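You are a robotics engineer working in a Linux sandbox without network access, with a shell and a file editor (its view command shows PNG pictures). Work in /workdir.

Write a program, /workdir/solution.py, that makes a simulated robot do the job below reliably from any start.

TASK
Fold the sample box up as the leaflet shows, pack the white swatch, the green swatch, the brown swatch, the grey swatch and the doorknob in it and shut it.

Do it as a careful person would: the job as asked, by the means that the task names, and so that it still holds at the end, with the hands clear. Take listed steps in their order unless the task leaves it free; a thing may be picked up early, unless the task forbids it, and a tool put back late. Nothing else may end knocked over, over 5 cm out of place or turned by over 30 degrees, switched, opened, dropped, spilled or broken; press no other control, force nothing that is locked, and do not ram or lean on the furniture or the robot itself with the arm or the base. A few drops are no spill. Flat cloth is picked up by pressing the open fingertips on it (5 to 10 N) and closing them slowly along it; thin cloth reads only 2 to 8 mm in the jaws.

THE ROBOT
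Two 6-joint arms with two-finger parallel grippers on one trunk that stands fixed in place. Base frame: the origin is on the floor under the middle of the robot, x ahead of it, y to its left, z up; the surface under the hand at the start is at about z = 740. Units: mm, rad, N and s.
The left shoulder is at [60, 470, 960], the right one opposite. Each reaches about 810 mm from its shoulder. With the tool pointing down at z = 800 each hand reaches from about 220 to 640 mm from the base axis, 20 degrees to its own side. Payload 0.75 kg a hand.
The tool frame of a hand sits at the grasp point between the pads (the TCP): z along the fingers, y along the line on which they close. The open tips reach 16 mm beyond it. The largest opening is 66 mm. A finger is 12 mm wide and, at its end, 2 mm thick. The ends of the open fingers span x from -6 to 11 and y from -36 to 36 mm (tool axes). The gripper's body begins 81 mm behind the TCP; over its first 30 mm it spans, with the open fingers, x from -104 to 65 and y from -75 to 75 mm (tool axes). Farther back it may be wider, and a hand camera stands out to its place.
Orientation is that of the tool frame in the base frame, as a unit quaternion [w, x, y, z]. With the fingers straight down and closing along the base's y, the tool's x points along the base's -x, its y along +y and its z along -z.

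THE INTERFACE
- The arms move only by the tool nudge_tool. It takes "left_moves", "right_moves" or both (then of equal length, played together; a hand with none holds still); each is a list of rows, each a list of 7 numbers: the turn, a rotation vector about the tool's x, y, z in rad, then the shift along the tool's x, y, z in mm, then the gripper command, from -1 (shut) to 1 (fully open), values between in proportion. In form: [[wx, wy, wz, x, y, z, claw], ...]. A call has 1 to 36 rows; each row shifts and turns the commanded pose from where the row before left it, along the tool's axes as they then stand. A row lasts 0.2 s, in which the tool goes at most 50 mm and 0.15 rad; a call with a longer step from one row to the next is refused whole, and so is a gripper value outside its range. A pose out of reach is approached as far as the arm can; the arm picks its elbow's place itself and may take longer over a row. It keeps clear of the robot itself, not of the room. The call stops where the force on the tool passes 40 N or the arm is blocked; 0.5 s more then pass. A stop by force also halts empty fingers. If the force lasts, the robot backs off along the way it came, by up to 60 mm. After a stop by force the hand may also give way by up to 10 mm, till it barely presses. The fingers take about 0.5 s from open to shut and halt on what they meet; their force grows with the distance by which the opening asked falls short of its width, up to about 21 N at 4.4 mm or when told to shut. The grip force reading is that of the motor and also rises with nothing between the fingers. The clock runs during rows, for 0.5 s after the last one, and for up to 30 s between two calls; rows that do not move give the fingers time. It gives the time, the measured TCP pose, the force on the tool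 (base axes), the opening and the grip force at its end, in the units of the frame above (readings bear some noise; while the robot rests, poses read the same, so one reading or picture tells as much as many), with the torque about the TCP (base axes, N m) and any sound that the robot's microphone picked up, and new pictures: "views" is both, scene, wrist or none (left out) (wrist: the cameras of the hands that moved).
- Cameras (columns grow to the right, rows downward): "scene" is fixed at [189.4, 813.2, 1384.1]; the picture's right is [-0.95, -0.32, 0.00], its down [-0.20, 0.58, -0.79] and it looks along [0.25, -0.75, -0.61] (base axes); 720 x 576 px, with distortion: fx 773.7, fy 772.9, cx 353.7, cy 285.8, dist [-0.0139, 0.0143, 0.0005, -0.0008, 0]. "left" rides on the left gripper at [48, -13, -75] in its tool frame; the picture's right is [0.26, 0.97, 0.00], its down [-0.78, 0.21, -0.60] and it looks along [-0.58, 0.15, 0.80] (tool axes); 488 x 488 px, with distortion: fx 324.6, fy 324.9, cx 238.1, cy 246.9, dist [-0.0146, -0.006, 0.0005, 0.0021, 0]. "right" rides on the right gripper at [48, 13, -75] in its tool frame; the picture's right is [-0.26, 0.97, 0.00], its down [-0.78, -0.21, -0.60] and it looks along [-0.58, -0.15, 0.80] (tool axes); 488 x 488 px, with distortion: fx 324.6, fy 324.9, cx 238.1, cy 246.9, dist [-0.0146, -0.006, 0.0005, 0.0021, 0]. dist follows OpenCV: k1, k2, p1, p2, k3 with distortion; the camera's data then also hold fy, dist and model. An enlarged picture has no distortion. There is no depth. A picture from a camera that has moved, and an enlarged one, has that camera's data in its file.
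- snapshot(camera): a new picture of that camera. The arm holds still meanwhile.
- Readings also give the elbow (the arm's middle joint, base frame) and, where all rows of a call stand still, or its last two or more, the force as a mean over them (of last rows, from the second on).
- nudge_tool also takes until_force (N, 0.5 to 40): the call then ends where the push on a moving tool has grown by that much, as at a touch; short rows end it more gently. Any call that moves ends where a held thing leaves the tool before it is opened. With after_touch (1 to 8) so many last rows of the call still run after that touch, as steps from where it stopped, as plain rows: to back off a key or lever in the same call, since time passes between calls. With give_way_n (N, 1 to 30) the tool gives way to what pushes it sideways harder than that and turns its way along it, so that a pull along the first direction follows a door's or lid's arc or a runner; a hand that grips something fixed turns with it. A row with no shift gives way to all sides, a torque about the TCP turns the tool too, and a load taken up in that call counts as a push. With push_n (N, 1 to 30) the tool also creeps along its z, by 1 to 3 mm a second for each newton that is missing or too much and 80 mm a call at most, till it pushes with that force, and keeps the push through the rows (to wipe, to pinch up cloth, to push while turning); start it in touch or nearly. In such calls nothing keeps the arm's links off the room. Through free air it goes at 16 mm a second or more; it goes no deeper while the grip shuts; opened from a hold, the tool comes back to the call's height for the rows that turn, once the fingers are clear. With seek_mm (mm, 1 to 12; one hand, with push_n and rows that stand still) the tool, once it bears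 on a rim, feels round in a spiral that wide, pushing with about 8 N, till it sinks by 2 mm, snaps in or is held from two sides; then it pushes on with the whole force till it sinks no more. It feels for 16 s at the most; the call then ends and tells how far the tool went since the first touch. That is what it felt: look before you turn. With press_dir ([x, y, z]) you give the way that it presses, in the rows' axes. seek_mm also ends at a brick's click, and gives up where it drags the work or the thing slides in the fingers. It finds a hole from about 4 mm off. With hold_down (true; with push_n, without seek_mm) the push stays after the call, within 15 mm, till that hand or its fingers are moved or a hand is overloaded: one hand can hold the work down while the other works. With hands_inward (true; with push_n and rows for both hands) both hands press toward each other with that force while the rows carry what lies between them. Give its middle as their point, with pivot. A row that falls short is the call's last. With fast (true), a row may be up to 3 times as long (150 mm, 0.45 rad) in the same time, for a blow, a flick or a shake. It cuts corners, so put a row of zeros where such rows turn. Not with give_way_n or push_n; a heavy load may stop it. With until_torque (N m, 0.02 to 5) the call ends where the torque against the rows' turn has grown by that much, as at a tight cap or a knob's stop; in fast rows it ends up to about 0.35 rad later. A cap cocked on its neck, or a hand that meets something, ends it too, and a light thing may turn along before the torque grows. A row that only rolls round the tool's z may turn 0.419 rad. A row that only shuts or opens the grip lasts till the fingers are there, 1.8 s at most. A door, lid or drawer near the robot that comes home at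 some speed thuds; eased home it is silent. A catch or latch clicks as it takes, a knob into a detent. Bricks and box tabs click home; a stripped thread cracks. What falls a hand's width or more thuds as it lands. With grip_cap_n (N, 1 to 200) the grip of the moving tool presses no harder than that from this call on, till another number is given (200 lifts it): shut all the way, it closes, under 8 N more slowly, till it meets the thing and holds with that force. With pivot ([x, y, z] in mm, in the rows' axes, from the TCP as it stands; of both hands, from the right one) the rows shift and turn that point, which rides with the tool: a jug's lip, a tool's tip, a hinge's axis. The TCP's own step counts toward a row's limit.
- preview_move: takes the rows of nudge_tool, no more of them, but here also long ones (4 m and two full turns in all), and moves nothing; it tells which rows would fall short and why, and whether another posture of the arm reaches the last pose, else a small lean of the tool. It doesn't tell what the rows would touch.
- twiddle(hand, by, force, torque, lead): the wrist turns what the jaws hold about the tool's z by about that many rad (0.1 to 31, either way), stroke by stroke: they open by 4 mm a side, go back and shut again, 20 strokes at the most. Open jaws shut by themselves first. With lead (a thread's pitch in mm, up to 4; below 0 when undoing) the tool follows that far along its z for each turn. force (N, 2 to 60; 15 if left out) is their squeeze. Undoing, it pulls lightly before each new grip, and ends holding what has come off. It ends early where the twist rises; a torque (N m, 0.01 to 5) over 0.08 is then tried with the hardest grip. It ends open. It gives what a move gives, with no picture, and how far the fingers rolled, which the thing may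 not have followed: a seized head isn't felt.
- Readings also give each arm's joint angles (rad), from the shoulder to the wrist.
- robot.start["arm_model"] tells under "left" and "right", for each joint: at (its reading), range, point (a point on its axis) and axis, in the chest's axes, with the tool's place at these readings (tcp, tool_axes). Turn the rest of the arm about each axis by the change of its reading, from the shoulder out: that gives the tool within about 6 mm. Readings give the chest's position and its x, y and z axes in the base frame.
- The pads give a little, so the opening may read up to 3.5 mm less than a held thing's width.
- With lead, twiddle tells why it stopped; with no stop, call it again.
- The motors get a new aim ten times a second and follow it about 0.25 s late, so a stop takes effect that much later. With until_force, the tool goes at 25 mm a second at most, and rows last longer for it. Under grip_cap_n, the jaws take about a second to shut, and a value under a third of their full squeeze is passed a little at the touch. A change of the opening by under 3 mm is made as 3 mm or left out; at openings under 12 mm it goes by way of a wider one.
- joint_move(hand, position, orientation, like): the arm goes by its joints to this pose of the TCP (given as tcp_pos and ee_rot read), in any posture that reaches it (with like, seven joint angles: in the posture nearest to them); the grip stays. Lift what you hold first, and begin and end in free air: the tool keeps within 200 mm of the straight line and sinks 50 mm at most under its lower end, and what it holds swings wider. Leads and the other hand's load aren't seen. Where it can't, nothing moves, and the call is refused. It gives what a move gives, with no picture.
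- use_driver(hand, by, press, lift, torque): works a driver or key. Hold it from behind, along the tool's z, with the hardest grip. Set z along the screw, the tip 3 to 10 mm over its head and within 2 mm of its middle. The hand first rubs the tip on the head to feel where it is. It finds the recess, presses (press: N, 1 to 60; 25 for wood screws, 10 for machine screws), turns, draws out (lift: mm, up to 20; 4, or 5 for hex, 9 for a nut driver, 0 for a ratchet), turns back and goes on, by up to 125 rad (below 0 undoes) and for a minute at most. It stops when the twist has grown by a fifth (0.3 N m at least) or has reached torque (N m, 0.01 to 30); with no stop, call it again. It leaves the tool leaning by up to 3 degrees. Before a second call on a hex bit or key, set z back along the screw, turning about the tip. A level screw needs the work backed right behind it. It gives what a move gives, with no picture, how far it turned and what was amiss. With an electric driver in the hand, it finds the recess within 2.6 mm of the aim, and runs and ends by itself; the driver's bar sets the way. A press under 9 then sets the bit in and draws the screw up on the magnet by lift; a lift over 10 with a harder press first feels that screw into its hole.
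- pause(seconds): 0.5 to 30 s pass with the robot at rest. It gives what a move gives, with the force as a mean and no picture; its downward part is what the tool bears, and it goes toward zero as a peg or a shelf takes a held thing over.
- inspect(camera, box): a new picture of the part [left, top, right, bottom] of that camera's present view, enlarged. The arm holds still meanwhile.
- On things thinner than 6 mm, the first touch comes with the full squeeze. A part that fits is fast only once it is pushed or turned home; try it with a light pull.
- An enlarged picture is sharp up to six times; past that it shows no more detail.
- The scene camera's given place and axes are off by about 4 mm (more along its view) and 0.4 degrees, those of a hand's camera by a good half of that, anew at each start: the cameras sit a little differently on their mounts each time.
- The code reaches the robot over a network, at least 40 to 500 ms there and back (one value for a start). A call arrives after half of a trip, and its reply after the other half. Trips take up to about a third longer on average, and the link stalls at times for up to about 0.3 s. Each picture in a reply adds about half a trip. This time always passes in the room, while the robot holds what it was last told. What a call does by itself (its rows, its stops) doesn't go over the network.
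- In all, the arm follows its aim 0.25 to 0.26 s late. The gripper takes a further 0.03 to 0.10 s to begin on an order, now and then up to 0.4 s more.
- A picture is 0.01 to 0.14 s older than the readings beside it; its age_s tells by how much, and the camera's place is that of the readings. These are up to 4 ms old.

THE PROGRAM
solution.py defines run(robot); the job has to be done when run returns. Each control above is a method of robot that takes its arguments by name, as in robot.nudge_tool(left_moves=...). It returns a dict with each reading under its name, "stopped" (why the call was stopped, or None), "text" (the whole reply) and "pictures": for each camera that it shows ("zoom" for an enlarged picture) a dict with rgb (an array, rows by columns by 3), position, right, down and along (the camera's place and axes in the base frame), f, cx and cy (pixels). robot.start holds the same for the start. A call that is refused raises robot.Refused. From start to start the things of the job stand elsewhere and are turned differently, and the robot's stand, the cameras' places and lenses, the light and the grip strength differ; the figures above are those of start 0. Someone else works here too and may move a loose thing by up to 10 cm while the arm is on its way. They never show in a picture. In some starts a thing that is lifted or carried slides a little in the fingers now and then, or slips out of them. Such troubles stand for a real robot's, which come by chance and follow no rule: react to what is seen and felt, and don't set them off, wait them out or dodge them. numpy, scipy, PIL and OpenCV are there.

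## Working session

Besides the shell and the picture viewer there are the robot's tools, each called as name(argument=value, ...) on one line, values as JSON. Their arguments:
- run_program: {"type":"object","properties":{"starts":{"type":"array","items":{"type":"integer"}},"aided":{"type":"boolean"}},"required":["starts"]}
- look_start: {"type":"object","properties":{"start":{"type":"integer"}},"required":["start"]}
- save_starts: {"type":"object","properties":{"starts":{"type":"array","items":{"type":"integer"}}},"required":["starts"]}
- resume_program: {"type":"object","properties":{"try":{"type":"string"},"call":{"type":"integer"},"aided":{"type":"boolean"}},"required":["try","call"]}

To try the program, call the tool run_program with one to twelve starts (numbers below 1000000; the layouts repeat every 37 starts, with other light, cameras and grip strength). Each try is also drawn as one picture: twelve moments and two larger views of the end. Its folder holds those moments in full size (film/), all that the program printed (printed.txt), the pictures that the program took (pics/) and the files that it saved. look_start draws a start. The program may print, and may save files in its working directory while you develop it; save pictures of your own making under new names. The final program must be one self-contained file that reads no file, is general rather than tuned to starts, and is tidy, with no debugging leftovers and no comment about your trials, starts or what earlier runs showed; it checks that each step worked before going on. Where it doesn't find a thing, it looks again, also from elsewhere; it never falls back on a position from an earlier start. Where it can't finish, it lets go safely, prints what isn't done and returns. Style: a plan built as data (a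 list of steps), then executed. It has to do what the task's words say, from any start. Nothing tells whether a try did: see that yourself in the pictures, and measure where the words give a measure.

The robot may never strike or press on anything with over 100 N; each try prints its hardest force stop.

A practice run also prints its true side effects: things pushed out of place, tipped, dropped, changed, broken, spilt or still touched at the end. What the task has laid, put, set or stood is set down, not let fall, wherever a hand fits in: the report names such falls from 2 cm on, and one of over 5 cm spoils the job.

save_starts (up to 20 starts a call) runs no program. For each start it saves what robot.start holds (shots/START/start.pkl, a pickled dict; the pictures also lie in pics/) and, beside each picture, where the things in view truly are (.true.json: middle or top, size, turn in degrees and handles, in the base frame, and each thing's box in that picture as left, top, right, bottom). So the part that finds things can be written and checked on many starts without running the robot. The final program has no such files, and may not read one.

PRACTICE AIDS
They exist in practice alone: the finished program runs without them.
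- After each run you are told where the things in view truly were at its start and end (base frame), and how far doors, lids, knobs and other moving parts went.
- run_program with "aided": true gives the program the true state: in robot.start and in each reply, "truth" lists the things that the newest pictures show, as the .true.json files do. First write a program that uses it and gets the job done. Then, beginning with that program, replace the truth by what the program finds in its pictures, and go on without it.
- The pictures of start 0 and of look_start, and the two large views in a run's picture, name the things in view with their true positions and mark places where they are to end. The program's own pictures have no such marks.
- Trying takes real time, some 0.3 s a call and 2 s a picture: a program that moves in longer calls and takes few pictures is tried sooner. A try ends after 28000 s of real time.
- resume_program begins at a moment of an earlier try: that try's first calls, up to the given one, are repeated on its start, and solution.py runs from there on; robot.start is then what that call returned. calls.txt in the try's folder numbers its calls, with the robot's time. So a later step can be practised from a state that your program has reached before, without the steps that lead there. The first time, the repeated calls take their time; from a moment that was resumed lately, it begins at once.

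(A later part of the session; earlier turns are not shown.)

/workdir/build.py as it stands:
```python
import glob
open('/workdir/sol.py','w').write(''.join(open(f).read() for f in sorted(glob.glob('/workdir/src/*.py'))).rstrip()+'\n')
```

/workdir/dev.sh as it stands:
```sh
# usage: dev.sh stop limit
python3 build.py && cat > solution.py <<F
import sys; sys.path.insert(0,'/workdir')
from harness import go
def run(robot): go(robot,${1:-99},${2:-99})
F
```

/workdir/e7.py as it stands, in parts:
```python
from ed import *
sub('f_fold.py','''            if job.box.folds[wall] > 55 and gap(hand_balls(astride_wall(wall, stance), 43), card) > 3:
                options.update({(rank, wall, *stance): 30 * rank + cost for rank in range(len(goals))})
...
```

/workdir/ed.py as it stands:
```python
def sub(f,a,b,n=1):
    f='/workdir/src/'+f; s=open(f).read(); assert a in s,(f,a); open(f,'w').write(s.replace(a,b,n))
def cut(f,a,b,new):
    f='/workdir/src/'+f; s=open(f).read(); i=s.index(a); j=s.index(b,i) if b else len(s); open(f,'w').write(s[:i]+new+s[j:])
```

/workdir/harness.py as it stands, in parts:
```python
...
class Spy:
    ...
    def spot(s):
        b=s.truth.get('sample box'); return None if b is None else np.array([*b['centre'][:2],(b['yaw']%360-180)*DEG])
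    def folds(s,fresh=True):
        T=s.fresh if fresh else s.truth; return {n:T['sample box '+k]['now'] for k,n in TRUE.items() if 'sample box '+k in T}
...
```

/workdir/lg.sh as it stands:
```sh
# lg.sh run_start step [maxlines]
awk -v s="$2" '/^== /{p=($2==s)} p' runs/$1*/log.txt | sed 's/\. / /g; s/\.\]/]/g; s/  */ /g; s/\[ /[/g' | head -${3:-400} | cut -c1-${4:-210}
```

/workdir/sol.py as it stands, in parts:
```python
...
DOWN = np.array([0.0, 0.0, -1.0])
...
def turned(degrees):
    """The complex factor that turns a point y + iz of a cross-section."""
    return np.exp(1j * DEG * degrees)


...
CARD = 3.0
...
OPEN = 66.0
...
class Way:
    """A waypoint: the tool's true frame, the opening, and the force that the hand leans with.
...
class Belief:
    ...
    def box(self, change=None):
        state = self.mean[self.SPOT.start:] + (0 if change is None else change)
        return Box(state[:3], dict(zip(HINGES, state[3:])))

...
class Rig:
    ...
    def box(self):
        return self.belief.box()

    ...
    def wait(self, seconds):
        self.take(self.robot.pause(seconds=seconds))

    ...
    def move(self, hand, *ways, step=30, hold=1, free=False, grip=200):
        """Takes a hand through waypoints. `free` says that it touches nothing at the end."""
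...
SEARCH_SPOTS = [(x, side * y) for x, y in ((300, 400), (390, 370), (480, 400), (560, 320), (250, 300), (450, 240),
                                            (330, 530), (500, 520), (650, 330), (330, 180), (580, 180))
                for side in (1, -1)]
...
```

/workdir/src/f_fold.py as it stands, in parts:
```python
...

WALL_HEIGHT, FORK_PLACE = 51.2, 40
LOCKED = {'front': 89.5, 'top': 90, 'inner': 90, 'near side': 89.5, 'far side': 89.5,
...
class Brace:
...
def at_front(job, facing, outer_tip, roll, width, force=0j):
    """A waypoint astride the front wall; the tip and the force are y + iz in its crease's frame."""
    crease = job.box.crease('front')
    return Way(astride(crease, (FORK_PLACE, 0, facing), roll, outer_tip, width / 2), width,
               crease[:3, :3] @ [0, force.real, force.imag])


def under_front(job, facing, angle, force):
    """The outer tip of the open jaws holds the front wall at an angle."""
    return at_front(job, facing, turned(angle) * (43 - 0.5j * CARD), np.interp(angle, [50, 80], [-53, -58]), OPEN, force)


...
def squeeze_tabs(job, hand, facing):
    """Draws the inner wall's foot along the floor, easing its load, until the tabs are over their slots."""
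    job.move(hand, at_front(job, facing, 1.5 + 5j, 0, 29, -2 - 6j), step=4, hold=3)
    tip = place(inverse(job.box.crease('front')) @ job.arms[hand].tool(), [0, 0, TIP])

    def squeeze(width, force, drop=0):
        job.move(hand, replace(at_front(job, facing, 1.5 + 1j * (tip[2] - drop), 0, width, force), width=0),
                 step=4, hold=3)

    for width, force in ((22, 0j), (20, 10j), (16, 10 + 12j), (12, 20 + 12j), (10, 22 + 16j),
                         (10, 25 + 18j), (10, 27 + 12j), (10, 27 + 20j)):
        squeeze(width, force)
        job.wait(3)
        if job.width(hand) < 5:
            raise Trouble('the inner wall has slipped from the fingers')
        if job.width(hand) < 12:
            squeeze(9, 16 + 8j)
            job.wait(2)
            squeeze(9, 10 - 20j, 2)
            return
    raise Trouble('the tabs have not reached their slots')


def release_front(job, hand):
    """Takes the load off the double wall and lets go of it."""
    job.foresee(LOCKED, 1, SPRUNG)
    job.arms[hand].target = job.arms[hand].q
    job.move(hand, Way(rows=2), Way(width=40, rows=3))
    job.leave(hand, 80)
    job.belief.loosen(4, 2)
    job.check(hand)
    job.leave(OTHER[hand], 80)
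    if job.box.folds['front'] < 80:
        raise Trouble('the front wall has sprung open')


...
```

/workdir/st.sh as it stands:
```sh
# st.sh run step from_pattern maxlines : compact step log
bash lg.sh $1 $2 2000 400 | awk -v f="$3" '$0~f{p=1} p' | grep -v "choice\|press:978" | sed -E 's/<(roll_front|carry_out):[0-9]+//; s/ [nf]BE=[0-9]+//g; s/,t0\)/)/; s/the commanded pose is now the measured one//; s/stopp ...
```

```bash
cd /workdir; for n in 078_start141 078_start135 076_start133 ; do echo "--- $n"; bash st.sh $n 15 squeeze 200 | grep -v "steer\|see#" | sed -E 's/ [nf](S|FE)=[0-9]+//g; s/<[a-z_]+:[0-9]+//' | cut -c1-130 | head -18; done; grep -h '!!!' runs/078_start*/log.txt runs/076_start*/log.txt | grep "front wall" | cut -c1-200
```

```text
--- 078_start141
 squeeze_tabs:1819 l c409 tip[42 79 5] e[2 1 -1] w29.6 f[1 2 8] box(394,41,1) F=90 T=98 I=58 
 squeeze:1823 l c410 tip[42 81 5] e[2 -1 -0] w26.0 f[9 -10 -7] box(394,41,1) F=89 T=96 I=64 
 wait 3 c411 w24.4 0.0 box(394,41,1) F=89 T=90 I=72
 squeeze:1823 l c412 tip[42 84 5] e[2 1 0] w19.0 f[8 -7 -11] box(394,41,1) F=89 T=78 I=90 
 wait 3 c413 w13.3 0.0 box(394,41,1) F=90 T=70 I=104
 squeeze:1823 l c414 tip[43 89 6] e[3 4 0] w8.6 f[7 -10 -14] box(394,41,1) F=90 T=70 I=110 
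 wait 3 c415 w8.6 0.0 box(394,42,1) F=90 T=70 I=110
 squeeze:1823 l c416 tip[42 91 6] e[2 3 0] w8.6 f[1 -13 -7] box(394,43,1) F=90 T=71 I=109 
 wait 2 c417 w8.6 0.0 box(393,43,1) F=90 T=71 I=109
 squeeze:1823 l c418 tip[42 92 5] e[2 3 1] w8.6 f[2 -8 21] box(393,43,1) F=90 T=74 I=106 
 ! stop: row 1 (left hand): the force on the tool passed its limit at 45 N (the readings are from after the 
 press_tabs:1844 l c420 tip[42 92 3] e[1 -1 -0] w13.5 f[2 -2 -0] box(394,43,1) F=90 T=78 I=101 
!!! Trying to raise the front wall and lock it over the ears: the left hand met something hard move:1004<lock_front:1862 c420
 let_go:1245 l c421 tip[46 89 7] e[4 -3 4] w32.5 f[-7 6 3] box(394,43,1) F=90 T=80 I=99 
 let_go:1246 l c422 tip[45 89 68] e[3 -3 4] w32.5 f[1 0 -5] box(393,43,1) F=90 T=80 I=99 
 let_go:1248 l c423 tip[45 88 129] e[3 -3 6] w32.5 f[-1 1 -4] 
 ! heard: click, click
 let_go:1245 r c424 tip[21 -17 8] e[-0 -0 1] w0.0 f[3 2 -6] 
--- 078_start135
 squeeze_tabs:1819 l c394 tip[38 78 4] e[-2 -0 -2] w28.5 f[-10 10 8] box(387,41,-1) F=90 T=97 I=61 
 squeeze:1823 l c395 tip[39 87 4] e[-1 5 0] w8.4 f[2 -2 2] box(387,41,-1) F=90 T=71 I=109 
 wait 3 c396 w8.4 0.0 
 squeeze:1823 l c397 tip[39 88 4] e[-1 -0 0] w8.4 f[8 -20 -8] 
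 wait 2 c398 w8.4 0.0 
 squeeze:1823 l c399 tip[39 88 4] e[-1 -0 2] w8.4 f[6 -12 24] box(387,41,-1) F=90 T=72 I=108 
 press_tabs:1844 l c400 tip[40 88 5] e[1 -0 2] w40.3 f[-3 3 -2] box(387,41,-1) F=90 T=74 I=105 
 leave:1028 l c401 tip[40 89 83] e[0 1 -3] w40.3 f[-2 0 -5] box(387,41,-1) F=90 T=76 I=103 
 press_tabs:1851 l c403 tip[40 90 78] e[0 1 -3] w0.0 f[-9 8 0] box(387,41,-1) F=90 T=76 I=103 
 land:1017 l c404 tip[41 89 68] e[1 1 -2] w0.0 f[1 -2 3] 
 land:1018 l c405 tip[39 91 56] e[-1 3 1] w0.0 f[-1 0 7] box(387,41,-1) F=90 T=76 I=102 
 press:1014 l c406 tip[38 94 53] e[-2 3 -2] w0.0 f[-1 2 9] box(387,41,-1) F=90 T=77 I=102 
 press:1014 l c407 tip[38 94 53] e[0 -0 -0] w0.0 f[6 -6 28] 
 wait 3 c408 w0.0 0.0 box(387,41,-1) F=90 T=78 I=101
 leave:1028 l c409 tip[36 96 122] e[-2 2 -1] w0.0 f[-2 1 -6] 
 leave:1028 r c410 tip[20 -18 86] e[-1 0 -1] w0.0 f[-0 0 -5] 
!!! Trying to raise the front wall and lock it over the ears: the tabs have not clicked home lock_front:1866 c413
 pinch:1290 l c425 tip[-107 0 26] e[1 0 0] w43.3 f[1 -1 4] 
--- 076_start133
 squeeze_tabs:1786 l c364 tip[38 77 6] e[-2 -1 -1] w28.9 f[-5 8 8] box(385,38,1) F=90 T=98 I=59 
 squeeze:1790 l c365 tip[38 86 6] e[-2 4 -0] w10.6 f[3 -4 -1] box(385,38,1) F=90 T=70 I=108 
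 wait 3 c366 w8.4 0.0 box(385,38,1) F=90 T=71 I=109
 squeeze:1790 l c367 tip[37 89 6] e[-3 0 -0] w8.2 f[8 -20 -10] box(384,40,1) F=90 T=72 I=109 
 wait 2 c368 w8.2 0.0 box(384,40,2) F=90 T=72 I=108
 squeeze:1790 l c369 tip[36 90 6] e[-4 1 2] w8.2 f[1 -9 20] box(384,40,2) F=90 T=74 I=106 
 ! heard: click, click
 press_tabs:1811 l c370 tip[36 92 5] e[-0 2 -0] w40.1 f[-0 1 -5] box(384,40,2) F=89 T=87 I=92 
 leave:1028 l c371 tip[35 93 86] e[-1 1 0] w40.1 f[0 0 -6] 
 press_tabs:1818 l c373 tip[38 90 81] e[-2 2 1] w0.0 f[-7 7 2] 
 land:1017 l c374 tip[39 89 70] e[-1 1 0] w0.0 f[0 -0 3] 
 land:1018 l c375 tip[39 87 55] e[-1 -1 0] w0.0 f[2 -0 4] 
 press:1014 l c376 tip[40 87 55] e[0 -0 -0] w0.0 f[1 -1 14] box(384,40,2) F=90 T=87 I=92 
 press:1014 l c377 tip[40 87 54] e[0 -0 -0] w0.0 f[-2 2 29] box(384,40,2) F=90 T=90 I=89 
 wait 3 c378 w0.0 0.0 box(384,40,2) F=90 T=91 I=88
 leave:1028 l c379 tip[39 87 125] e[-0 -0 1] w0.0 f[1 1 -5] box(384,40,2) F=89 T=91 I=88 
 leave:1028 r c380 tip[21 -15 89] e[-1 3 2] w0.0 f[3 2 -6] box(384,41,2) F=89 T=91 I=88 
!!! Trying to raise the front wall and lock it over the ears: the tabs have not clicked home. lock_front:1866<carry_out:2338 c413
!!! Trying to raise the front wall and lock it over the ears: the front wall does not come upright. stand_front:1762<roll_over:1788<lock_front:1859<carry_out:2338 c388
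!!! Trying to raise the front wall and lock it over the ears: the left hand met something hard. move:1004<press_tabs:1844<lock_front:1862<carry_out:2338 c447
!!! Trying to raise the front wall and lock it over the ears: the left hand met something hard. move:1004<press_tabs:1844<lock_front:1862<carry_out:2338 c420
!!! Not done: raise the near side wall; raise the far side wall; turn in the far front ear; turn in the near front ear; turn in the far back ear; turn in the near back ear; prise up the inner wall; cr
!!! Not done: raise the first side wall; raise the near side wall; raise the far side wall; turn in the far front ear; turn in the near front ear; turn in the far back ear; turn in the near back ear; 
```

```bash
cd /workdir; bash lg.sh 080_start153 15 75 170 | grep -v "steer\|see#\|choice" | sed -E 's/ [nf]BE=[0-9]+//g; s/<[a-z_]+:[0-9]+//' | awk '/stand_front/{p=1} p' | head -30; echo;  bash lg.sh 080_start154 15 75 170 | grep -v "steer\|see#\|choice" | sed -E 's/ [nf]BE=[0-9]+//g; s/<[a-z_]+:[0-9]+//' | awk '/stand_front/{p=1} p' | head -30
```

```text
 stand_front:1769 l c321 tip[40 115 37] e[0 -1 0] w66.0 f[-6 3 4] box(388,47,0,t0) fS=87 nFE=78 fFE=79 F=27 T=60 I=5 
 stand_front:1771 l c322 tip[41 89 68] e[1 6 -4] w66.2 f[-8 13 2] box(388,47,0,t0) fS=87 nFE=84 fFE=88 F=72 T=50 I=5 
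 stand_front:1773 l c323 tip[41 87 68] e[1 11 -4] w66.5 f[-13 21 5] box(389,46,0,t0) fS=87 nFE=85 fFE=88 F=74 T=48 I=5 
 wait 2 c324 w66.5 36.6 
 stand_front:1773 l c325 tip[41 86 69] e[1 11 -4] w66.5 f[-14 22 3] box(389,45,0,t0) fS=87 nFE=85 fFE=88 F=75 T=46 I=5 
 wait 2 c326 w66.5 36.6 
 stand_front:1773 l c327 tip[41 86 69] e[1 10 -4] w66.5 f[-9 21 -4] box(389,45,1,t0) fS=87 nFE=85 fFE=88 F=76 T=46 I=5 
 wait 2 c328 w66.5 36.8 box(390,44,1,t0) fS=87 nFE=85 fFE=88 F=76 T=45 I=5
 stand_front:1773 l c329 tip[40 85 69] e[0 10 -4] w66.5 f[-11 24 -1] box(390,44,1,t0) fS=87 nFE=85 fFE=88 F=77 T=45 I=5 
 wait 2 c330 w66.5 36.8 box(390,43,1,t0) fS=87 nFE=85 fFE=88 F=77 T=45 I=5
 stand_front:1773 l c331 tip[40 85 69] e[0 10 -3] w66.5 f[-7 22 -2] box(390,43,1,t0) fS=87 nFE=86 fFE=88 F=77 T=44 I=5 
 wait 2 c332 w66.7 36.8 box(390,42,1,t0) fS=87 nFE=86 fFE=88 F=77 T=44 I=5
!!! Trying to raise the front wall and lock it over the ears: the front wall does not come upright stand_front:1781<lock_front:1889<carry_out:2361 c332
 let_go:1249 l c333 tip[40 89 68] e[-0 4 -1] w66.0 f[-2 4 6] box(390,42,1,t0) fS=87 nFE=83 fFE=87 F=70 T=52 I=5 
 let_go:1250 l c334 tip[40 136 100] e[-0 0 -1] w66.0 f[5 -3 -6] box(390,42,1,t0) fS=87 nFE=78 fFE=83 F=44 T=56 I=5 
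 let_go:1252 l c335 tip[39 136 162] e[-0 1 0] w66.0 f[1 -0 -5] box(390,42,1,t0) fS=87 nFE=78 fFE=83 F=43 T=56 I=5 
 let_go:1249 r c336 tip[100 -14 16] e[6 0 7] w57.3 f[13 11 -6] box(385,42,1,t0) fS=76 nFE=78 fFE=77 F=43 T=56 I=5 
 let_go:1250 r c337 tip[89 -45 61] e[0 -1 1] w57.3 f[11 11 -4] box(385,42,1,t0) fS=76 fFE=77 F=43 T=56 I=5 
 let_go:1252 r c338 tip[89 -45 122] e[-0 -1 1] w57.3 f[-0 1 -6] box(385,42,1,t0) fS=76 nFE=78 fFE=77 F=43 T=56 I=5 
 pinch:1300 l c349 tip[111 56 26] e[-1 1 -1] w42.8 f[-8 4 3] box(385,42,1,t0) nS=75 fS=76 fFE=77 F=43 T=56 I=5 
 pinch:1301 l c350 tip[113 54 28] e[0 -2 1] w1.8 f[10 -6 -0] box(384,41,1,t0) nS=75 fS=76 fFE=77 F=43 T=56 I=5 
 slide:1352 l c351 tip[116 68 29] e[-0 -1 1] w1.8 f[13 -8 0] box(386,58,0,t0) nS=75 fS=76 fFE=77 F=43 T=56 I=5 
 slide:1354 l c352 tip[112 54 90] e[-0 -1 2] w32.9 f[1 -0 -4] box(386,58,0,t0) nS=75 fS=76 fFE=77 F=43 T=56 I=5 
 land:1021 r c360 tip[100 -29 33] e[-0 1 1] w65.8 f[-3 -4 3] 
 land:1022 r c361 tip[101 -29 21] e[-0 2 4] w65.8 f[-8 -10 5] box(387,59,0,t0) fS=76 fFE=77 F=43 T=56 I=5 
 press:1018 r c362 tip[101 -29 21] e[-0 0 -1] w65.1 f[5 5 10] 
 press:1018 r c363 tip[100 -29 20] e[-0 -0 -0] w64.4 f[6 8 17] 
 hold:1689 r c364 tip[96 -31 18] e[2 -2 1] w53.1 f[9 11 12] box(387,58,0,t0) fS=87 fFE=83 F=42 T=56 I=5 
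 hold:1689 r c365 tip[96 -31 18] e[3 -2 0] w52.9 f[7 4 24] box(387,58,0,t0) fS=87 fFE=84 F=42 T=56 I=5 

 stand_front:1769 l c324 tip[39 117 37] e[-1 1 1] w65.9 f[-4 3 4] box(392,48,1,t0) fS=87 nFE=77 fFE=78 F=26 T=60 I=5 
 stand_front:1771 l c325 tip[38 87 67] e[-2 4 -4] w66.3 f[-7 12 1] box(392,48,1,t0) fS=86 nFE=84 fFE=88 F=73 T=49 I=5 
 stand_front:1773 l c326 tip[38 85 68] e[-2 10 -5] w66.3 f[-12 17 1] box(392,48,1,t0) fS=86 nFE=85 fFE=88 F=76 T=47 I=5 
 wait 2 c327 w66.3 44.5 box(392,48,1,t0) fS=86 nFE=85 fFE=88 F=76 T=46 I=5
 stand_front:1773 l c328 tip[38 85 68] e[-2 10 -4] w66.3 f[-1 14 -8] 
 wait 2 c329 w66.3 44.5 box(392,47,1,t0) fS=86 nFE=85 fFE=88 F=76 T=46 I=5
 stand_front:1773 l c330 tip[38 84 68] e[-2 9 -4] w66.3 f[-5 17 -7] box(392,47,1,t0) fS=86 nFE=85 fFE=88 F=77 T=45 I=5 
 wait 2 c331 w66.3 44.5 box(392,47,1,t0) fS=86 nFE=86 fFE=88 F=78 T=44 I=5
 stand_front:1773 l c332 tip[37 83 69] e[-3 8 -4] w66.7 f[-4 20 -4] box(392,46,1,t0) fS=86 nFE=86 fFE=88 F=79 T=43 I=5 
 wait 2 c333 w66.7 44.5 box(392,46,1,t0) fS=86 nFE=86 fFE=88 F=79 T=42 I=5
 stand_front:1773 l c334 tip[37 82 69] e[-3 7 -3] w66.7 f[-6 20 -5] box(392,46,1,t0) fS=86 nFE=86 fFE=88 F=80 T=42 I=5 
 wait 2 c335 w66.7 44.5 box(392,45,1,t0) fS=86 nFE=86 fFE=88 F=80 T=41 I=5
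!!! Trying to raise the front wall and lock it over the ears: the front wall does not come upright stand_front:1781<lock_front:1889<carry_out:2361 c335
 let_go:1249 l c336 tip[37 87 67] e[0 5 -2] w65.9 f[-1 4 5] box(392,45,1,t0) fS=86 nFE=84 fFE=88 F=73 T=50 I=5 
 let_go:1250 l c337 tip[37 133 100] e[1 0 -2] w65.9 f[7 -2 -7] box(392,45,1,t0) fS=86 nFE=77 fFE=83 F=45 T=54 I=5 
 let_go:1252 l c338 tip[37 133 161] e[-0 0 -0] w65.9 f[0 -1 -6] 
 let_go:1249 r c339 tip[101 -16 17] e[6 -1 5] w64.7 f[8 7 -7] box(387,45,2,t0) fS=76 nFE=77 fFE=77 F=45 T=54 I=5 
 let_go:1250 r c340 tip[83 -45 65] e[1 -0 2] w64.7 f[10 11 -5] box(387,45,2,t0) fS=76 fFE=77 F=45 T=54 I=5 
 let_go:1252 r c341 tip[83 -46 125] e[1 -1 3] w64.7 f[-1 -1 -4] box(387,45,2,t0) fS=76 nFE=77 fFE=77 F=45 T=54 I=5 
 pinch:1300 l c352 tip[111 57 26] e[-1 1 -1] w43.3 f[-3 3 3] 
 pinch:1301 l c353 tip[112 55 25] e[-1 -0 -1] w2.0 f[-0 1 2] box(388,44,2,t0) nS=74 fS=76 nFE=77 fFE=77 F=45 T=54 I=5 
 slide:1352 l c354 tip[114 63 25] e[-3 -1 -2] w2.0 f[-11 5 3] box(389,55,0,t0) nS=74 fS=77 nFE=77 fFE=77 F=45 T=54 I=5 
 slide:1354 l c355 tip[110 56 87] e[-3 1 0] w32.8 f[2 -1 -5] box(389,55,0,t0) nS=74 fS=76 nFE=77 fFE=77 F=45 T=54 I=5 
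 land:1021 r c359 tip[99 -32 34] e[-2 -1 1] w64.7 f[2 0 2] box(389,55,0,t0) fS=76 fFE=77 F=45 T=54 I=5 
 land:1022 r c360 tip[102 -28 21] e[1 2 3] w64.7 f[-8 -9 6] box(390,56,0,t0) fS=76 fFE=77 F=45 T=54 I=5 
 press:1018 r c361 tip[102 -28 20] e[0 -0 -1] w64.0 f[4 5 11] 
 press:1018 r c362 tip[102 -28 20] e[0 -1 -0] w63.6 f[3 2 17] 
 hold:1689 r c363 tip[98 -29 17] e[3 -1 1] w52.6 f[4 4 13] box(391,56,0,t0) fS=86 fFE=82 F=44 T=54 I=5 
 hold:1689 r c364 tip[98 -29 17] e[3 -1 1] w52.3 f[10 7 22] box(391,56,0,t0) fS=87 fFE=83 F=44 T=54 I=5 
 stand_front:1769 l c367 tip[42 115 46] e[2 0 2] w65.9 f[-6 4 6] box(391,56,0,t0) fS=87 nFE=77 fFE=85 F=51 T=81 I=8 
```

```bash
cd /workdir; for r in runs/076_start1* runs/078_start1* runs/080_start1*; do n=$(basename $r); echo $n $(bash lg.sh $n 15 400 300 | grep "lift_front:\|stand_front:" | head -7 | awk '{m=""; for(i=1;i<=NF;i++) if($i~/^(F|T|I)=/) m=m $i ","; split($1,a,":"); if(m!="") printf "%s:%s ", substr(a[1],1,1), m}') $(grep -c "come upright" $r/log.txt); done | cut -c1-170
```

```text
076_start115 0
076_start121 p:T=60, l:F=62,T=66, l:F=33,T=58, s:F=33,T=59, s:F=85,T=56, s:F=90,T=55, 0
076_start124 l:F=60,T=68,I=5, l:F=32,T=60,I=5, s:F=39,T=95,I=9, s:F=84,T=56,I=5, s:F=91,T=54,I=5, 0
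076_start125 p:T=56,I=4, l:F=62,T=64,I=4, l:F=33,T=58,I=3, s:F=87,T=54,I=3, s:F=91,T=52,I=3, 0
076_start126 p:T=59,I=5, p:T=59,I=4, l:F=62,T=65,I=4, l:F=34,T=58,I=4, s:F=32,T=58,I=4, s:F=84,T=56,I=4, s:F=90,T=54,I=4, 0
076_start127 p:T=61, l:F=63,T=67, l:F=34,T=61, s:F=32,T=61, s:F=85,T=58, s:F=90,T=56, 0
076_start128 p:T=58,I=8, p:T=59,I=8, l:F=65,T=63,I=7, l:F=35,T=56,I=7, s:F=42,T=91,I=11, s:F=85,T=55,I=8, s:F=91,T=53,I=8, 0
076_start129 p:T=57,I=5, l:F=62,T=64,I=5, l:F=34,T=58,I=5, s:F=74,T=47,I=4, s:F=77,T=43,I=4, 0
076_start130 p:T=56,I=9, l:F=56,T=66,I=11, l:F=30,T=55,I=10, s:F=85,T=52,I=9, s:F=91,T=50,I=9, 0
076_start131 l:F=62,T=64,I=4, l:F=33,T=56,I=4, s:F=32,T=56,I=4, s:F=74,T=46,I=3, s:F=77,T=42,I=3, 0
076_start132 p:T=58,I=4, l:F=64,T=64,I=3, l:F=34,T=58,I=3, s:F=33,T=59,I=3, s:F=74,T=50,I=3, s:F=79,T=45,I=3, 0
076_start133 l:F=61,T=65,I=5, l:F=33,T=59,I=4, s:F=32,T=58,I=4, s:F=83,T=55,I=4, s:F=91,T=52,I=4, 0
078_start115 p:T=56,I=8, l:F=61,T=63,I=8, l:F=33,T=55,I=7, s:F=32,T=55,I=8, s:F=86,T=52,I=8, s:F=92,T=50,I=8, 0
078_start124 p:T=62, l:F=63,T=66, l:F=34,T=61, s:F=85,T=57, s:F=90,T=55, 0
078_start134 p:T=58,I=5, l:F=61,T=66,I=5, l:F=33,T=59,I=5, s:F=40,T=93,I=9, s:F=81,T=56,I=5, s:F=91,T=53,I=5, 0
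078_start135 p:T=52,I=6, p:T=53,I=6, l:F=62,T=59,I=6, l:F=33,T=52,I=6, s:F=80,T=33,I=3, s:F=91,T=24,I=2, 0
078_start136 p:T=59,I=4, p:T=60,I=4, l:F=61,T=66,I=4, l:F=34,T=60,I=3, s:F=33,T=60,I=3, s:F=86,T=55,I=3, s:F=91,T=54,I=3, 0
078_start137 p:T=59,I=4, p:T=60,I=4, l:F=59,T=68,I=4, l:F=32,T=59,I=4, s:F=31,T=59,I=4, s:F=83,T=55,I=4, s:F=91,T=52,I=4, 0
078_start138 l:F=63,T=65, l:F=34,T=59, s:F=29,T=60, s:F=85,T=57, s:F=90,T=55, 0
078_start139 l:F=61,T=60,I=10, l:F=33,T=53,I=9, s:F=32,T=53,I=9, s:F=84,T=50,I=9, s:F=90,T=48,I=9, 0
078_start140 p:T=60, l:F=62,T=66, l:F=34,T=59, s:F=71,T=50, s:F=72,T=49, 1
078_start141 l:F=64,T=66,I=4, l:F=34,T=60,I=3, s:F=40,T=95,I=7, s:F=84,T=57,I=4, s:F=90,T=55,I=4, 0
078_start142 0
078_start143 l:F=60,T=70, l:F=33,T=61, s:F=28,T=61, s:F=75,T=52, s:F=78,T=50, 0
080_start142 p:T=57,I=7, p:T=58,I=6, l:F=62,T=65,I=6, l:F=34,T=56,I=5, s:F=32,T=56,I=5, s:F=88,T=53,I=5, s:F=90,T=52,I=5, 0
080_start149 l:F=62,T=66,I=7, l:F=33,T=58,I=6, s:F=32,T=58,I=6, s:F=87,T=54,I=6, s:F=91,T=53,I=6, 0
080_start150 l:F=63,T=60,I=9, l:F=34,T=54,I=9, s:F=30,T=54,I=10, s:F=85,T=50,I=10, s:F=90,T=49,I=10, 0
080_start153 p:T=59,I=5, l:F=64,T=64,I=4, l:F=34,T=58,I=4, s:F=27,T=60,I=5, s:F=72,T=50,I=5, s:F=74,T=48,I=5, 1
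080_start154 l:F=63,T=63,I=6, l:F=34,T=56,I=5, s:F=26,T=60,I=5, s:F=73,T=49,I=5, s:F=76,T=47,I=5, 1
080_start155 l:F=61,T=61,I=11, l:F=33,T=53,I=10, s:F=31,T=53,I=11, s:F=86,T=50,I=11, s:F=90,T=48,I=11, 0
```

```bash
cd /workdir
python3 - <<'E'
from ed import *
sub('f_fold.py','WALL_HEIGHT, FORK_PLACE = 51.2, 40','WALL_HEIGHT, FORK_PLACE = 51.2, 32')
sub('f_fold.py','''    return at_front(job, facing, turned(angle) * (43 - 0.5j * CARD), np.interp(angle, [50, 80], [-53, -58]), OPEN, force)''',
'''    roll = np.interp(angle, [50, 80], [-53, -58])
    return at_front(job, facing, turned(angle) * (43 - 0.5j * CARD), roll, OPEN, force)''')
sub('f_fold.py','''    """Draws the inner wall's foot along the floor, easing its load, until the tabs are over their slots."""''',
'''    """Draws the inner wall's foot along the floor, easing its load, then rolls the tabs down into their slots."""''')
sub('f_fold.py','''    def squeeze(width, force, drop=0):
        job.move(hand, replace(at_front(job, facing, 1.5 + 1j * (tip[2] - drop), 0, width, force), width=0),
                 step=4, hold=3)''','''    def squeeze(width, force, drop=0, roll=0):
        job.move(hand, replace(at_front(job, facing, 1.5 + 1j * (tip[2] - drop), roll, width, force), width=0),
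                 step=4, hold=3)''')
sub('f_fold.py','''            squeeze(9, 10 - 20j, 2)
''','''            squeeze(9, 10 - 20j, 2)
            squeeze(9, 10 - 20j, 2, 5)
            job.wait(2)
''')
sub('f_fold.py','''    """Takes the load off the double wall and lets go of it."""''','''    """Lets go of the double wall, under a light load that keeps the tabs in."""''')
sub('f_fold.py','job.move(hand, Way(rows=2), Way(width=40, rows=3))','job.move(hand, Way(force=DOWN * 8, rows=2), Way(width=40, force=DOWN * 8, rows=3))')
E
python3 build.py; awk 'length>120{print FILENAME": "FNR": "$0}' src/*.py; cat src/z_plan.py; cat dryall.sh
```

```text
src/h_pack.py: 76:         for x, y in [self.box.spot[:2] + [0, side] for side in (40, -40) if self.box.folds['front'] > 80] + SEARCH_SPOTS:


# ---------------------------------------------------------------------------- getting ready

GAUGING_VIEWS = [((0, 60), 330, 0, 10), ((-100, 90), 230, -90, 0), ((100, 90), 250, 90, 25),
                 ((-30, 130), 200, 0, 25)]


def gauge(job):
    """Finds the blank, and from pictures of it how far the arms and the cameras are off."""
    belief, shots = job.belief, []

    def take_in(shot):
        if all(shot.name != earlier.name for earlier in shots):
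            belief.balance(shot)
        lost = belief.spread(belief.SPOT.start) > 20
        belief.see(shot, search=(160, 50) if lost else (50, 12))
        shots.append(shot)

    belief.forget()
    take_in(job.shot('scene'))
    for hand in HANDS:
        for (u, v), distance, roll, tilt in GAUGING_VIEWS:
            u, v, roll = (u, v, roll) if hand == 'left' else (u, -110 - v, -roll)
            take_in(job.view(hand, place(job.box.frame, [u, v, 0]), distance, roll, tilt))
        job.park(hand)
    belief.forget()
    for hand in HANDS:
        belief.see_fingertips(hand, [shot for shot in shots if shot.name == hand])
    fitting = [shot.name for shot in shots if belief.see(shot)]
    if any(fitting.count(hand) < len(GAUGING_VIEWS) - 1 for hand in HANDS):
        raise Trouble('the pictures of the blank do not agree')
    belief.gauged = True


# ---------------------------------------------------------------------------- the plan

# Stations (x, y, yaw in degrees) to which the box is slid, so that each fold is within easy reach,
# and the points beyond the blank, in the box's frame, where a hand comes close to the table there.
AT_NEAR_SIDE, AT_FAR_SIDE, AT_BACK, AT_FRONT = (420, 80, 0), (399, 125, 15), (400, -13, 0), (390, 55, 0)
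AT_NEAR_WING, AT_FAR_WING = (437, 40, 0), (405, 40, 0)
STATIONS = {AT_NEAR_SIDE: [], AT_FAR_SIDE: [], AT_BACK: [(-100, -420, 0)], AT_FRONT: [(-90, 290, 0), (90, 290, 0)],
            AT_NEAR_WING: [], AT_FAR_WING: []}
ON_LID, ON_FRONT = [(0, -200), (0, -240), (-40, -200)], [(0, 170), (0, 115), (-40, 170)]
ATTEMPTS = 5

Step = namedtuple('Step', 'title action arguments station done needs', defaults=((), None, None, None))


def side_step(name, station, angle):
    return Step(f'raise the {name} wall', crease_flap, (name, angle), station, creased)


RAISE_BACK = Step('raise the back wall and the lid', raise_back, ('right',), AT_BACK, back_raised)
PLAN = [
    Step('find the blank and gauge the arms', gauge),
    *[Step(f'see that the {name} is out of the way', make_way, (name,)) for name in THINGS],
    Step('raise the first side wall', first_side),
    side_step('near side', AT_NEAR_SIDE, 74),
    side_step('far side', AT_FAR_SIDE, 74),
    Step('turn in the far front ear', turn_ear, ('far front ear', 'left', 132, ON_LID), AT_FAR_SIDE,
         needs=side_step('far side', AT_FAR_SIDE, 64)),
    Step('turn in the near front ear', turn_ear, ('near front ear', 'left', 132, ON_LID), AT_FAR_SIDE,
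         needs=side_step('near side', AT_NEAR_SIDE, 64)),
    Step('turn in the far back ear', turn_ear, ('far back ear', 'right', 155, ON_FRONT), AT_BACK),
    Step('turn in the near back ear', turn_ear, ('near back ear', 'right', 155, ON_FRONT), AT_BACK),
    Step('prise up the inner wall', prise_top, ('left',), AT_BACK),
    Step('crease the top of the front wall', crease_flap, ('top', 54), AT_FRONT, creased),
    Step('raise the front wall and lock it over the ears', lock_front, ('left',), AT_FRONT),
    Step('fold in the far wing', crease_flap, ('far wing', 92), AT_FAR_WING, creased),
    Step('fold in the near wing', crease_flap, ('near wing', 92), AT_NEAR_WING, creased),
    Step('fold in the tuck flap', crease_flap, ('tuck', 59), AT_NEAR_WING, creased),
    RAISE_BACK,
    *[Step(f'pack the {name}', pack, (name,), AT_BACK) for name in THINGS],
    Step('shut the lid', shut_lid, ('right',), AT_BACK, lid_shut, RAISE_BACK),
]


def carry_out(job, step):
    """Does a step, and tells whether it worked; after trouble it lets go, looks again and repeats it."""
    for attempt in range(ATTEMPTS):
        try:
            if attempt and job.belief.gauged:
                job.find_box()
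            if step.done and step.done(job, *step.arguments):
                return True
            if attempt and step.needs and not carry_out(job, step.needs):
                return False
            if step.station:
                bring_box(job, step.station)
            step.action(job, *step.arguments)
            return True
        except (Trouble, ValueError, job.robot.Refused) as trouble:
            print(f'Trying to {step.title}: {trouble}.')
            with suppress(Trouble, job.robot.Refused):
                job.let_go()
    return False


def run(robot):
    job = Job(robot)
    left_over = list(itertools.dropwhile(lambda step: carry_out(job, step), PLAN))
    for hand in HANDS:
        with suppress(Trouble, robot.Refused):
            job.park(hand)
    if left_over:
        print('Not done:', '; '.join(step.title for step in left_over))
    else:
        print('The box is folded, packed and shut.')
export OMP_NUM_THREADS=1 OPENBLAS_NUM_THREADS=1
python3 dry2.py ${1:-q} ${2:-99} $(seq 0 18) > /tmp/dryA.txt 2>&1 &
python3 dry2.py ${1:-q} ${2:-99} $(seq 19 36) > /tmp/dryB.txt 2>&1; wait; cat /tmp/dryA.txt /tmp/dryB.txt
```

```bash
cd /workdir; cat src/h_pack.py src/g_lid.py
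```

```text
# ---------------------------------------------------------------------------- carrying the things

SEARCH_SPOTS = [(x, side * y) for x, y in ((300, 400), (390, 370), (480, 400), (560, 320), (250, 300), (450, 240),
                                            (330, 530), (500, 520), (650, 330), (330, 180), (580, 180))
                for side in (1, -1)]
TABLE_SPOTS = grid((220, -680), (640, 680), 10)
BLANK_AREA = np.array([(side * u, v, 0) for u, v in ((175, 160), (115, 215), (160, -315), (100, -372))
                       for side in (-1, 1)])
SLOTS = dict(zip(THINGS, [(46, 30, 0), (-46, 30, 0), (-52, -41, 90), (52, -41, 90), (0, -45, 0)]))
GRIP_WIDTHS = {name: (25, 36) if name == KNOB else (44, 54) for name in THINGS}


def bulk(name, spot, fingers=False):
    """Balls that fill a thing, and if asked for also the room that fingers need beside it."""
    if name == KNOB:
        balls = [(0, 0, 9, KNOB_RADIUS + 18 * fingers)]
    else:
        balls = [(x, y, 9, 9) for x in (-30, -10, 10, 30) for y in (-17, 0, 17)]
        balls += [(0, y, 9, 14) for y in (-36, 36) if fingers]
    balls = np.array(balls, float)
    return np.c_[place(on_table(spot), balls[:, :3]), balls[:, 3]]


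def grasp_at(spot, in_box, lean, roll=0, turn=0):
    """The tool's frame round a thing: leaning along it, and for want of reach rolled or turned a little."""
    axes = rot_z(turn * DEG) @ rot_y(lean * DEG) @ rot_x(roll * DEG) @ np.diag([-1, 1, -1])
    height = 3.5 + CARD * in_box + 5 * abs(np.sin(lean * DEG)) + OPEN / 2 * abs(np.sin(roll * DEG))
    return on_table(spot) @ tips(axes, [0, 0, height])


class Job(Rig):
    """The rig, with what is known of the things and of where the table is bare."""

    def __init__(self, robot):
        super().__init__(robot)
        self.things, self.lost_at = {}, []
        self.bare = np.zeros(len(TABLE_SPOTS), bool)

    def others(self, name, fingers=False):
        balls = [bulk(thing.name, thing.spot, fingers) for thing in self.things.values() if thing.name != name]
        return np.vstack([np.zeros((0, 4)), *balls])

    def notice(self, shot):
        """Takes in what a picture shows of the table and of the things that are not yet located."""
        sighting = Sighting(self.belief, shot)
        self.bare |= sighting.under(sighting.cardness, TABLE_SPOTS, np.zeros((1, 3)))[:, 0] < -0.4
        found = sighting.things()
        if self.box.folds['front'] > 80:
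            found.update(Sighting(self.belief, shot, True).things(self.box.spot[:2] - 90, self.box.spot[:2] + 90))
        for name, thing in found.items():
            known = self.things.get(name)
            alone = gap(bulk(name, thing.spot), self.others(name)) > -8
            if alone and (not known or thing.score > known.score and not known.in_box):
                self.things[name] = thing

    def view_table(self, x, y, distance):
        hand = 'left' if y > self.box.spot[1] else 'right'
        with suppress(Trouble):
            self.notice(self.view(hand, np.array([x, y, TABLE]), distance, 0))

    def locate(self, *names):
        """Looks for things: where they were lost, where the scene camera shows them, then all over."""
        def missing():
            return [name for name in names if name not in self.things]

        while missing() and self.lost_at:
            self.view_table(*self.lost_at.pop(), 340)
        if missing():
            for hand in HANDS:
                self.park(hand)
            for name, hint in Sighting(self.belief, self.shot('scene')).things().items():
                if name in missing():
                    self.view_table(*hint.spot[:2], 300)
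        for x, y in [self.box.spot[:2] + [0, side] for side in (40, -40) if self.box.folds['front'] > 80] + SEARCH_SPOTS:
            if missing():
                self.view_table(x, y, 360)
        if missing():
            raise Trouble(f'the {missing()[0]} is nowhere to be seen')

    def confirm(self, hand, name, spot, in_box):
        """Looks from where the hand is whether a thing lies at a spot."""
        thing = Sighting(self.belief, self.shot(hand), in_box).confirm(name, spot)
        if not thing:
            self.things.pop(name, None)
            self.lost_at = [spot[:2]]
            raise Trouble(f'the {name} is not where it was')
        self.things[name] = thing


def choose_carry(job, name, goals, into_box):
    """The hand, the grasp (turn of the thing's frame, lean, roll, turn) and the goal that are easiest."""
    spot, plans = job.things[name].spot, []
    around = np.vstack([standing_card(job.box), job.others(name)])
    easel = max(EASEL_FOOT, spot[0] + 45)
    spins = np.arange(0, 360, 20) if name == KNOB else (0, 180)
    slants = [(0, 0)] if name == KNOB else itertools.product((0, 10, -10), (0, 15, -15))
    grasps = {(spin, roll, turn): 1.2 * abs(roll) + 0.5 * abs(turn) for roll, turn in slants for spin in spins}
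    for hand, lean in itertools.product(HANDS, (0, 10, -10, 20, -20, 30, -30, 38, -38, 45, -45)):
        def pick(spin, roll, turn):
            tool = grasp_at(spot + [0, 0, spin * DEG], False, lean, roll, turn)
            return [backed(tool, 55), tool, raised(tool, 35)]

        def put(*goal):
            tool = grasp_at(goal, into_box, lean)
            return [raised(tool, 68 if into_box else 35), tool]

        if not plans or 0.15 * abs(lean) < min(plans)[0]:
            with suppress(Trouble):
                first = job.choose([hand], grasps, pick, OPEN, card=around, easel=easel)
                last = job.choose([hand], goals, put, GRIP_WIDTHS[name][1], card=around)
                spin, roll, turn = first.option
                plans.append((first.cost + last.cost + 0.15 * abs(lean), hand, (spin, lean, roll, turn), last.option))
    if not plans:
        raise Trouble(f'there is no way to carry the {name}')
    return min(plans)[1:]


def carry(job, name, hand, grasp, goal, into_box):
    """Picks a thing up, carries it low and sets it down at a spot."""
    spin, lean, roll, turn = grasp
    least, most = GRIP_WIDTHS[name]

    def around():
        return grasp_at(job.things[name].spot + [0, 0, spin * DEG], False, lean, roll, turn)

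    def still_held():
        if not least < job.width(hand) < most:
            raise Trouble(f'the {name} is not in the hand')

    job.travel(hand, backed(around(), 125 if job.arms[hand].reaches(backed(around(), 125)) else 55), OPEN)
    job.confirm(hand, name, job.things[name].spot, False)
    job.move(hand, backed(around(), 55), step=20, free=True)
    job.confirm(hand, name, job.things[name].spot, False)
    tool = around()
    job.lost_at = [job.things.pop(name).spot[:2]]
    job.move(hand, backed(tool, 28), tool, step=12, free=True)
    job.move(hand, Way(width=0, rows=3), hold=3)
    still_held()
    job.carrier, job.carried_from = hand, tool
    along, _, _ = twist(tool, job.arms[hand].tool())[3:]
    rise = job.arms[hand].tool()[2, 3] - tool[2, 3] + OPEN / 2 * abs(np.sin(roll * DEG))
    down = raised(grasp_at(goal, into_box, lean) @ pose(at=[along, 0, 0]), rise + along * np.sin(lean * DEG))
    try:
        job.move(hand, raised(tool, 35), step=12)
        still_held()
        job.travel(hand, raised(down, 68 if into_box else 35))
        still_held()
        job.move(hand, raised(down, 10), step=12, free=True)
        job.move(hand, raised(down, -2), step=4)
        still_held()
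    finally:
        job.lost_at.append(job.arms[hand].tool()[:2, 3])
    job.carrier, width = None, job.width(hand) + 9
    job.move(hand, Way(width=width, rows=3))
    job.move(hand, Way(raised(down, 25), step=10), raised(down, 70))
    above = backed(raised(down, 30), 95)
    job.travel(hand, above if job.arms[hand].reaches(above) else raised(down, 70), OPEN)
    job.confirm(hand, name, np.array(goal), into_box)
    job.lost_at = []


def work_area(job):
    """The outline of the part of the table that the blank and the hands sweep while it is folded."""
    points = [place(job.box.frame, BLANK_AREA)]
    for station, low_hands in STATIONS.items():
        points.append(place(on_table(np.multiply(station, [1, 1, DEG])), [*BLANK_AREA, *low_hands]))
    return cv2.convexHull(np.vstack(points)[:, :2].astype('f4'))[:, 0]


def apart_from(area, name, spot):
    return -max(inside(area, ball[:2]) + ball[3] for ball in bulk(name, spot))


def parking_spots(job, name):
    """Spots on the bare table beside the work area, with what each costs."""
    area, others, side = work_area(job), job.others(name, True), np.sign(job.things[name].spot[1])
    bare, spots = job.bare | (cdist(TABLE_SPOTS, others[:, :3] * [1, 1, 0]).min(1, initial=99) < 15), {}
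    unsure = TABLE_SPOTS[~bare & (TABLE_SPOTS[:, 1] * side > 300)]
    for x, y, _ in grid((270, 340), (570, 620), 15):
        for yaw in (0,) if name == KNOB else np.arange(0, 180, 45) * DEG:
            spot = (x, side * y, yaw)
            if inside(area, spot[:2]) < -20 and apart_from(area, name, spot) > 14:
                free = gap(bulk(name, spot, True), others)
                if free > 0 and gap(bulk(name, spot), np.c_[unsure + [0, 0, TABLE + 9], 0 * unsure[:, 0]]) > 8:
                    for spin in np.arange(0, 360, 45 if name == KNOB else 180) * DEG:
                        spots[x, side * y, yaw + spin] = 0.02 * abs(x - 400) + 0.03 * y + 0.2 * max(25 - free, 0)
    return dict(sorted(spots.items(), key=lambda entry: entry[1])[:300])


def set_aside(job, name):
    """Carries a thing to a free spot beside the work area."""
    side = np.sign(job.things[name].spot[1])
    for x in (330, 430, 530, None):
        spots = parking_spots(job, name)
        if len(spots) > 100 or x is None:
            break
        job.view_table(x, side * 470, 380)
    carry(job, name, *choose_carry(job, name, spots, False), False)


def make_way(job, name):
    job.locate(*THINGS)
    if apart_from(work_area(job), name, job.things[name].spot) < 6:
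        set_aside(job, name)


def places_in_box(job, name):
    """Free spots on the box's floor, with what each costs; the thing's own slot costs least."""
    box, others, spots = job.box, job.others(name), {}
    spare = [(u, v, yaw) for u, v, _ in grid((-78, -60), (78, 60), 12) for yaw in (0, 90)]
    for u, v, yaw in [SLOTS[name]] + spare:
        spot = np.r_[place(box.frame, [u, v, 0])[:2], box.spot[2] + yaw * DEG]
        reach = np.abs(place(inverse(box.frame), bulk(name, spot)[:, :3]) + [0, 2, 0])[:, :2].max(0)
        if (reach + (KNOB_RADIUS if name == KNOB else 9) < [100, 81]).all() and gap(bulk(name, spot), others) > 2:
            for spin in np.arange(0, 360, 30 if name == KNOB else 180) * DEG:
                spots[(*spot[:2], spot[2] + spin)] = 0 if (u, v, yaw) == SLOTS[name] else 40
    return spots


def pack(job, name):
    """Lays a thing on the box's floor, by way of a nearer spot if one grasp cannot do it."""
    job.locate(name)
    if job.things[name].in_box:
        return
    try:
        plan = choose_carry(job, name, places_in_box(job, name), True)
    except Trouble:
        set_aside(job, name)
        plan = choose_carry(job, name, places_in_box(job, name), True)
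    carry(job, name, *plan, True)
    job.check(plan[0])


# ---------------------------------------------------------------------------- the lid

SHUT = {'back': 89.5, 'lid': 89.5, 'tuck': 88, 'near wing': 92, 'far wing': 92}


def on_outside(name, folds, distance, off=CARD / 2):
    """The point v + iz of a flap's outer face, this far from its crease, in the box's frame."""
    box = Box(np.zeros(3), folds)
    return complex(*place(inverse(box.frame) @ box.flap(name), [0, distance, -off])[1:])


def spanning(job, rear_tip, front_tip, facing, force=0j, slack=0):
    """A waypoint with the two tips at these points v + iz."""
    across, middle, frame = front_tip - rear_tip, (front_tip + rear_tip) / 2, job.box.frame
    axes = aim([0, across.imag, -across.real], [facing, 0, 0])
    return Way(frame @ tips(axes, [0, middle.real, middle.imag]), abs(across) + slack,
               frame[:3, :3] @ [0, force.real, force.imag])


def hold_front(job, hand):
    """Keeps the box down by the top of its front wall, where the lid has room to come over."""
    def path(facing):
        tool = in_profile(job, 88 + 57.5j, -45, facing)
        return [raised(tool, 50), tool]

    option = job.choose([hand], FACING_OPTIONS, path, 0).option
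    job.approach(hand, lambda: path(*option)[0], 0)
    job.land(hand, path(*option)[1], 18)
    job.engaged.add(hand)


def raise_back(job, hand):
    """Swings the back wall and the lid up by a wing, so that they stay off the table."""
    name = 'near wing'

    def path(facing, slant):
        frames = []
        for angle in np.linspace(job.box.folds['back'], 92, 9):
            box = job.box.folded({'back': angle, name: min(job.box.folds[name], 97)})
            wing, lean = box.flap(name), (slant + 0.12 * angle) * DEG
            z = -wing[:3, 1] * np.cos(lean) + wing[:3, 0] * np.sin(lean)
            frames.append(tips(aim(z, np.cross(wing[:3, 2], z) * facing), place(wing, [-235, 24, 0])))
        return [backed(frames[0], 50), *frames]

    options = {(facing, slant): 0.1 * (45 - slant) for facing in FACINGS for slant in (35, 40, 45)}
    hold_front(job, OTHER[hand])
    option = job.choose([hand], options, path, 20).option
    job.approach(hand, lambda: path(*option)[0], 26)
    _, *frames = path(*option)
    pinch(job, hand, frames[0])
    job.foresee({'back': 33, 'lid': 0}, 5)
    job.move(hand, *frames[1:], step=14)
    job.wait(5)
    job.move(hand, *frames[-2:-6:-1], Way(width=26, rows=3), Way(backed(frames[-5], 70), step=25), step=14)
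    job.leave(OTHER[hand], 70)
    job.check(hand)
    if not back_raised(job, hand):
        raise Trouble('the back wall has not stayed up')
    job.guesses = []


def back_raised(job, _):
    return job.box.folds['back'] > 20


def push_path(job, facing):
    """Shut fingertips stand the back wall up and bring the lid most of the way over."""
    start = job.box.folds['back'], job.box.folds['lid']
    keys = [(*start, 140, 75, 25), (*start, 140, 75, 3), (55, 0, 140, 75, 3), (72, 0, 110, 75, 3),
            (90, 0, 100, 70, 3), (90, 15, 100, 65, 3), (90, 30, 100, 60, 3), (90, 46, 100, 52, 3),
            (90, 64, 100, 48, 3)]
    keys = keys[:2] + [(max(back, start[0]), max(lid, start[1]), *rest) for back, lid, *rest in keys[2:]]
    frames = [in_profile(job, on_outside('lid', {'back': back, 'lid': lid}, distance, off), pointing, facing)
              for back, lid, distance, pointing, off in keys]
    behind = moved(frames[0], job.box.frame[:3, 1] * -80)
    return [raised(behind, 120), behind, *frames]


def tuck_path(job, facing):
    """The jaws span the lid's edge, bend the tuck flap under and lead it in behind the front wall."""
    def astride_edge(lid, tuck, reach, force=0j, slack=0):
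        folds = {'back': 90, 'lid': lid, 'tuck': tuck}
        return spanning(job, on_outside('lid', folds, 145), on_outside('tuck', folds, reach), facing, force, slack)

    def on_lid(lid, slope):
        rear_tip = on_outside('lid', {'back': 90, 'lid': lid}, 152)
        return spanning(job, rear_tip, rear_tip + 34 * turned(-slope), facing, -4j)

    tuck = job.box.folds['tuck']
    above = astride_edge(np.clip(job.box.folds['lid'], 55, 66), tuck, 30, slack=15)
    return [replace(above, tool=backed(above.tool, 50)), astride_edge(66, tuck, 30),
            astride_edge(67, 88, 30, -3 - 1j), astride_edge(69, 106, 30, -6 - 1j),
            astride_edge(75, 106, 27, -5 - 3j), astride_edge(81, 101, 20, -5 - 4j), on_lid(84, 15), on_lid(90, 2)]


def shut_lid(job, pusher):
    """Brings the lid over with its wings inside the walls, and tucks its flap in."""
    hand, before = OTHER[pusher], dict(job.box.folds)
    hold_front(job, hand)
    job.engaged.discard(hand)
    facing = job.choose([pusher], FACING_OPTIONS, lambda facing: push_path(job, facing), 0).option[0]
    job.engaged.add(hand)
    job.approach(pusher, lambda: push_path(job, facing)[0], 0)
    _, *frames = push_path(job, facing)
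    job.move(pusher, *frames[:2], free=True)
    job.engaged.add(pusher)
    ajar = [{'back': 49, 'lid': 22, 'tuck': before['tuck']}]
    job.foresee({'back': 90, 'lid': 61, 'near wing': 92, 'far wing': 94}, 2.5, ajar)
    job.move(pusher, *frames[2:], step=12)
    job.leave(hand, 8)
    job.move(hand, backed(job.arms[hand].goal(), 70))
    job.belief.loosen(5, 1)
    option = job.choose([hand], FACING_OPTIONS, lambda facing: tuck_path(job, facing), 40).option
    job.move(hand, raised(job.arms[hand].goal(), 70))
    job.approach(hand, lambda: tuck_path(job, *option)[0].tool, tuck_path(job, *option)[0].width)
    _, first, *ways = tuck_path(job, *option)
    job.move(hand, first, step=8)
    job.engaged.add(hand)
    stop, rearward = in_profile(job, -95 + 42j, 53, facing), -job.box.frame[:3, 1]
    job.move(pusher, backed(job.arms[pusher].goal(), 50), raised(moved(stop, 60 * rearward), 60),
             moved(stop, 25 * rearward), Way(stop, step=6), step=20)
    job.move(hand, *ways, step=6)
    job.press(hand, 10)
    job.foresee(SHUT, 2, [*ajar, {'lid': 74}])
    job.move(pusher, backed(stop, 70))
    job.wait(6)
    job.leave(hand, 80)
    job.engaged.clear()
    job.wait(5)
    job.find_box()
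    if not lid_shut(job, pusher):
        raise Trouble('the lid is not shut')


def lid_shut(job, _):
    return min(job.box.folds['back'], job.box.folds['lid']) > 84
```

```bash
cd /workdir; python3 - <<'E'
from ed import *
sub('h_pack.py','''        for x, y in [self.box.spot[:2] + [0, side] for side in (40, -40) if self.box.folds['front'] > 80] + SEARCH_SPOTS:
''','''        over_box = [self.box.spot[:2] + [0, side] for side in (40, -40) if self.box.folds['front'] > 80]
        for x, y in over_box + SEARCH_SPOTS:
''')
E
python3 build.py; awk 'length>120{print FILENAME": "FNR": "$0}' sol.py; bash dryall.sh q | tail -12 | cut -c1-200; bash dev.sh 99 9
```

```text
25 total 1327 s, cpu 5
26 total 1302 s, cpu 5
27 total 1349 s, cpu 5
28 total 1305 s, cpu 5
29 total 1317 s, cpu 5
30 total 1367 s, cpu 6
31 total 1273 s, cpu 5
32 total 1375 s, cpu 5
33 total 1328 s, cpu 5
34 total 1301 s, cpu 5
35 total 1356 s, cpu 5
36 total 1310 s, cpu 5
```

```bash
cd /workdir; grep -hv "total" /tmp/dryA.txt /tmp/dryB.txt | cut -c1-200 | head
```

```text
6 pack the doorknob 27s cpu0.2 {'room': -26, 'thing': 7} r (20, -30, 0, 0) -> [400. -58. 330.]
```

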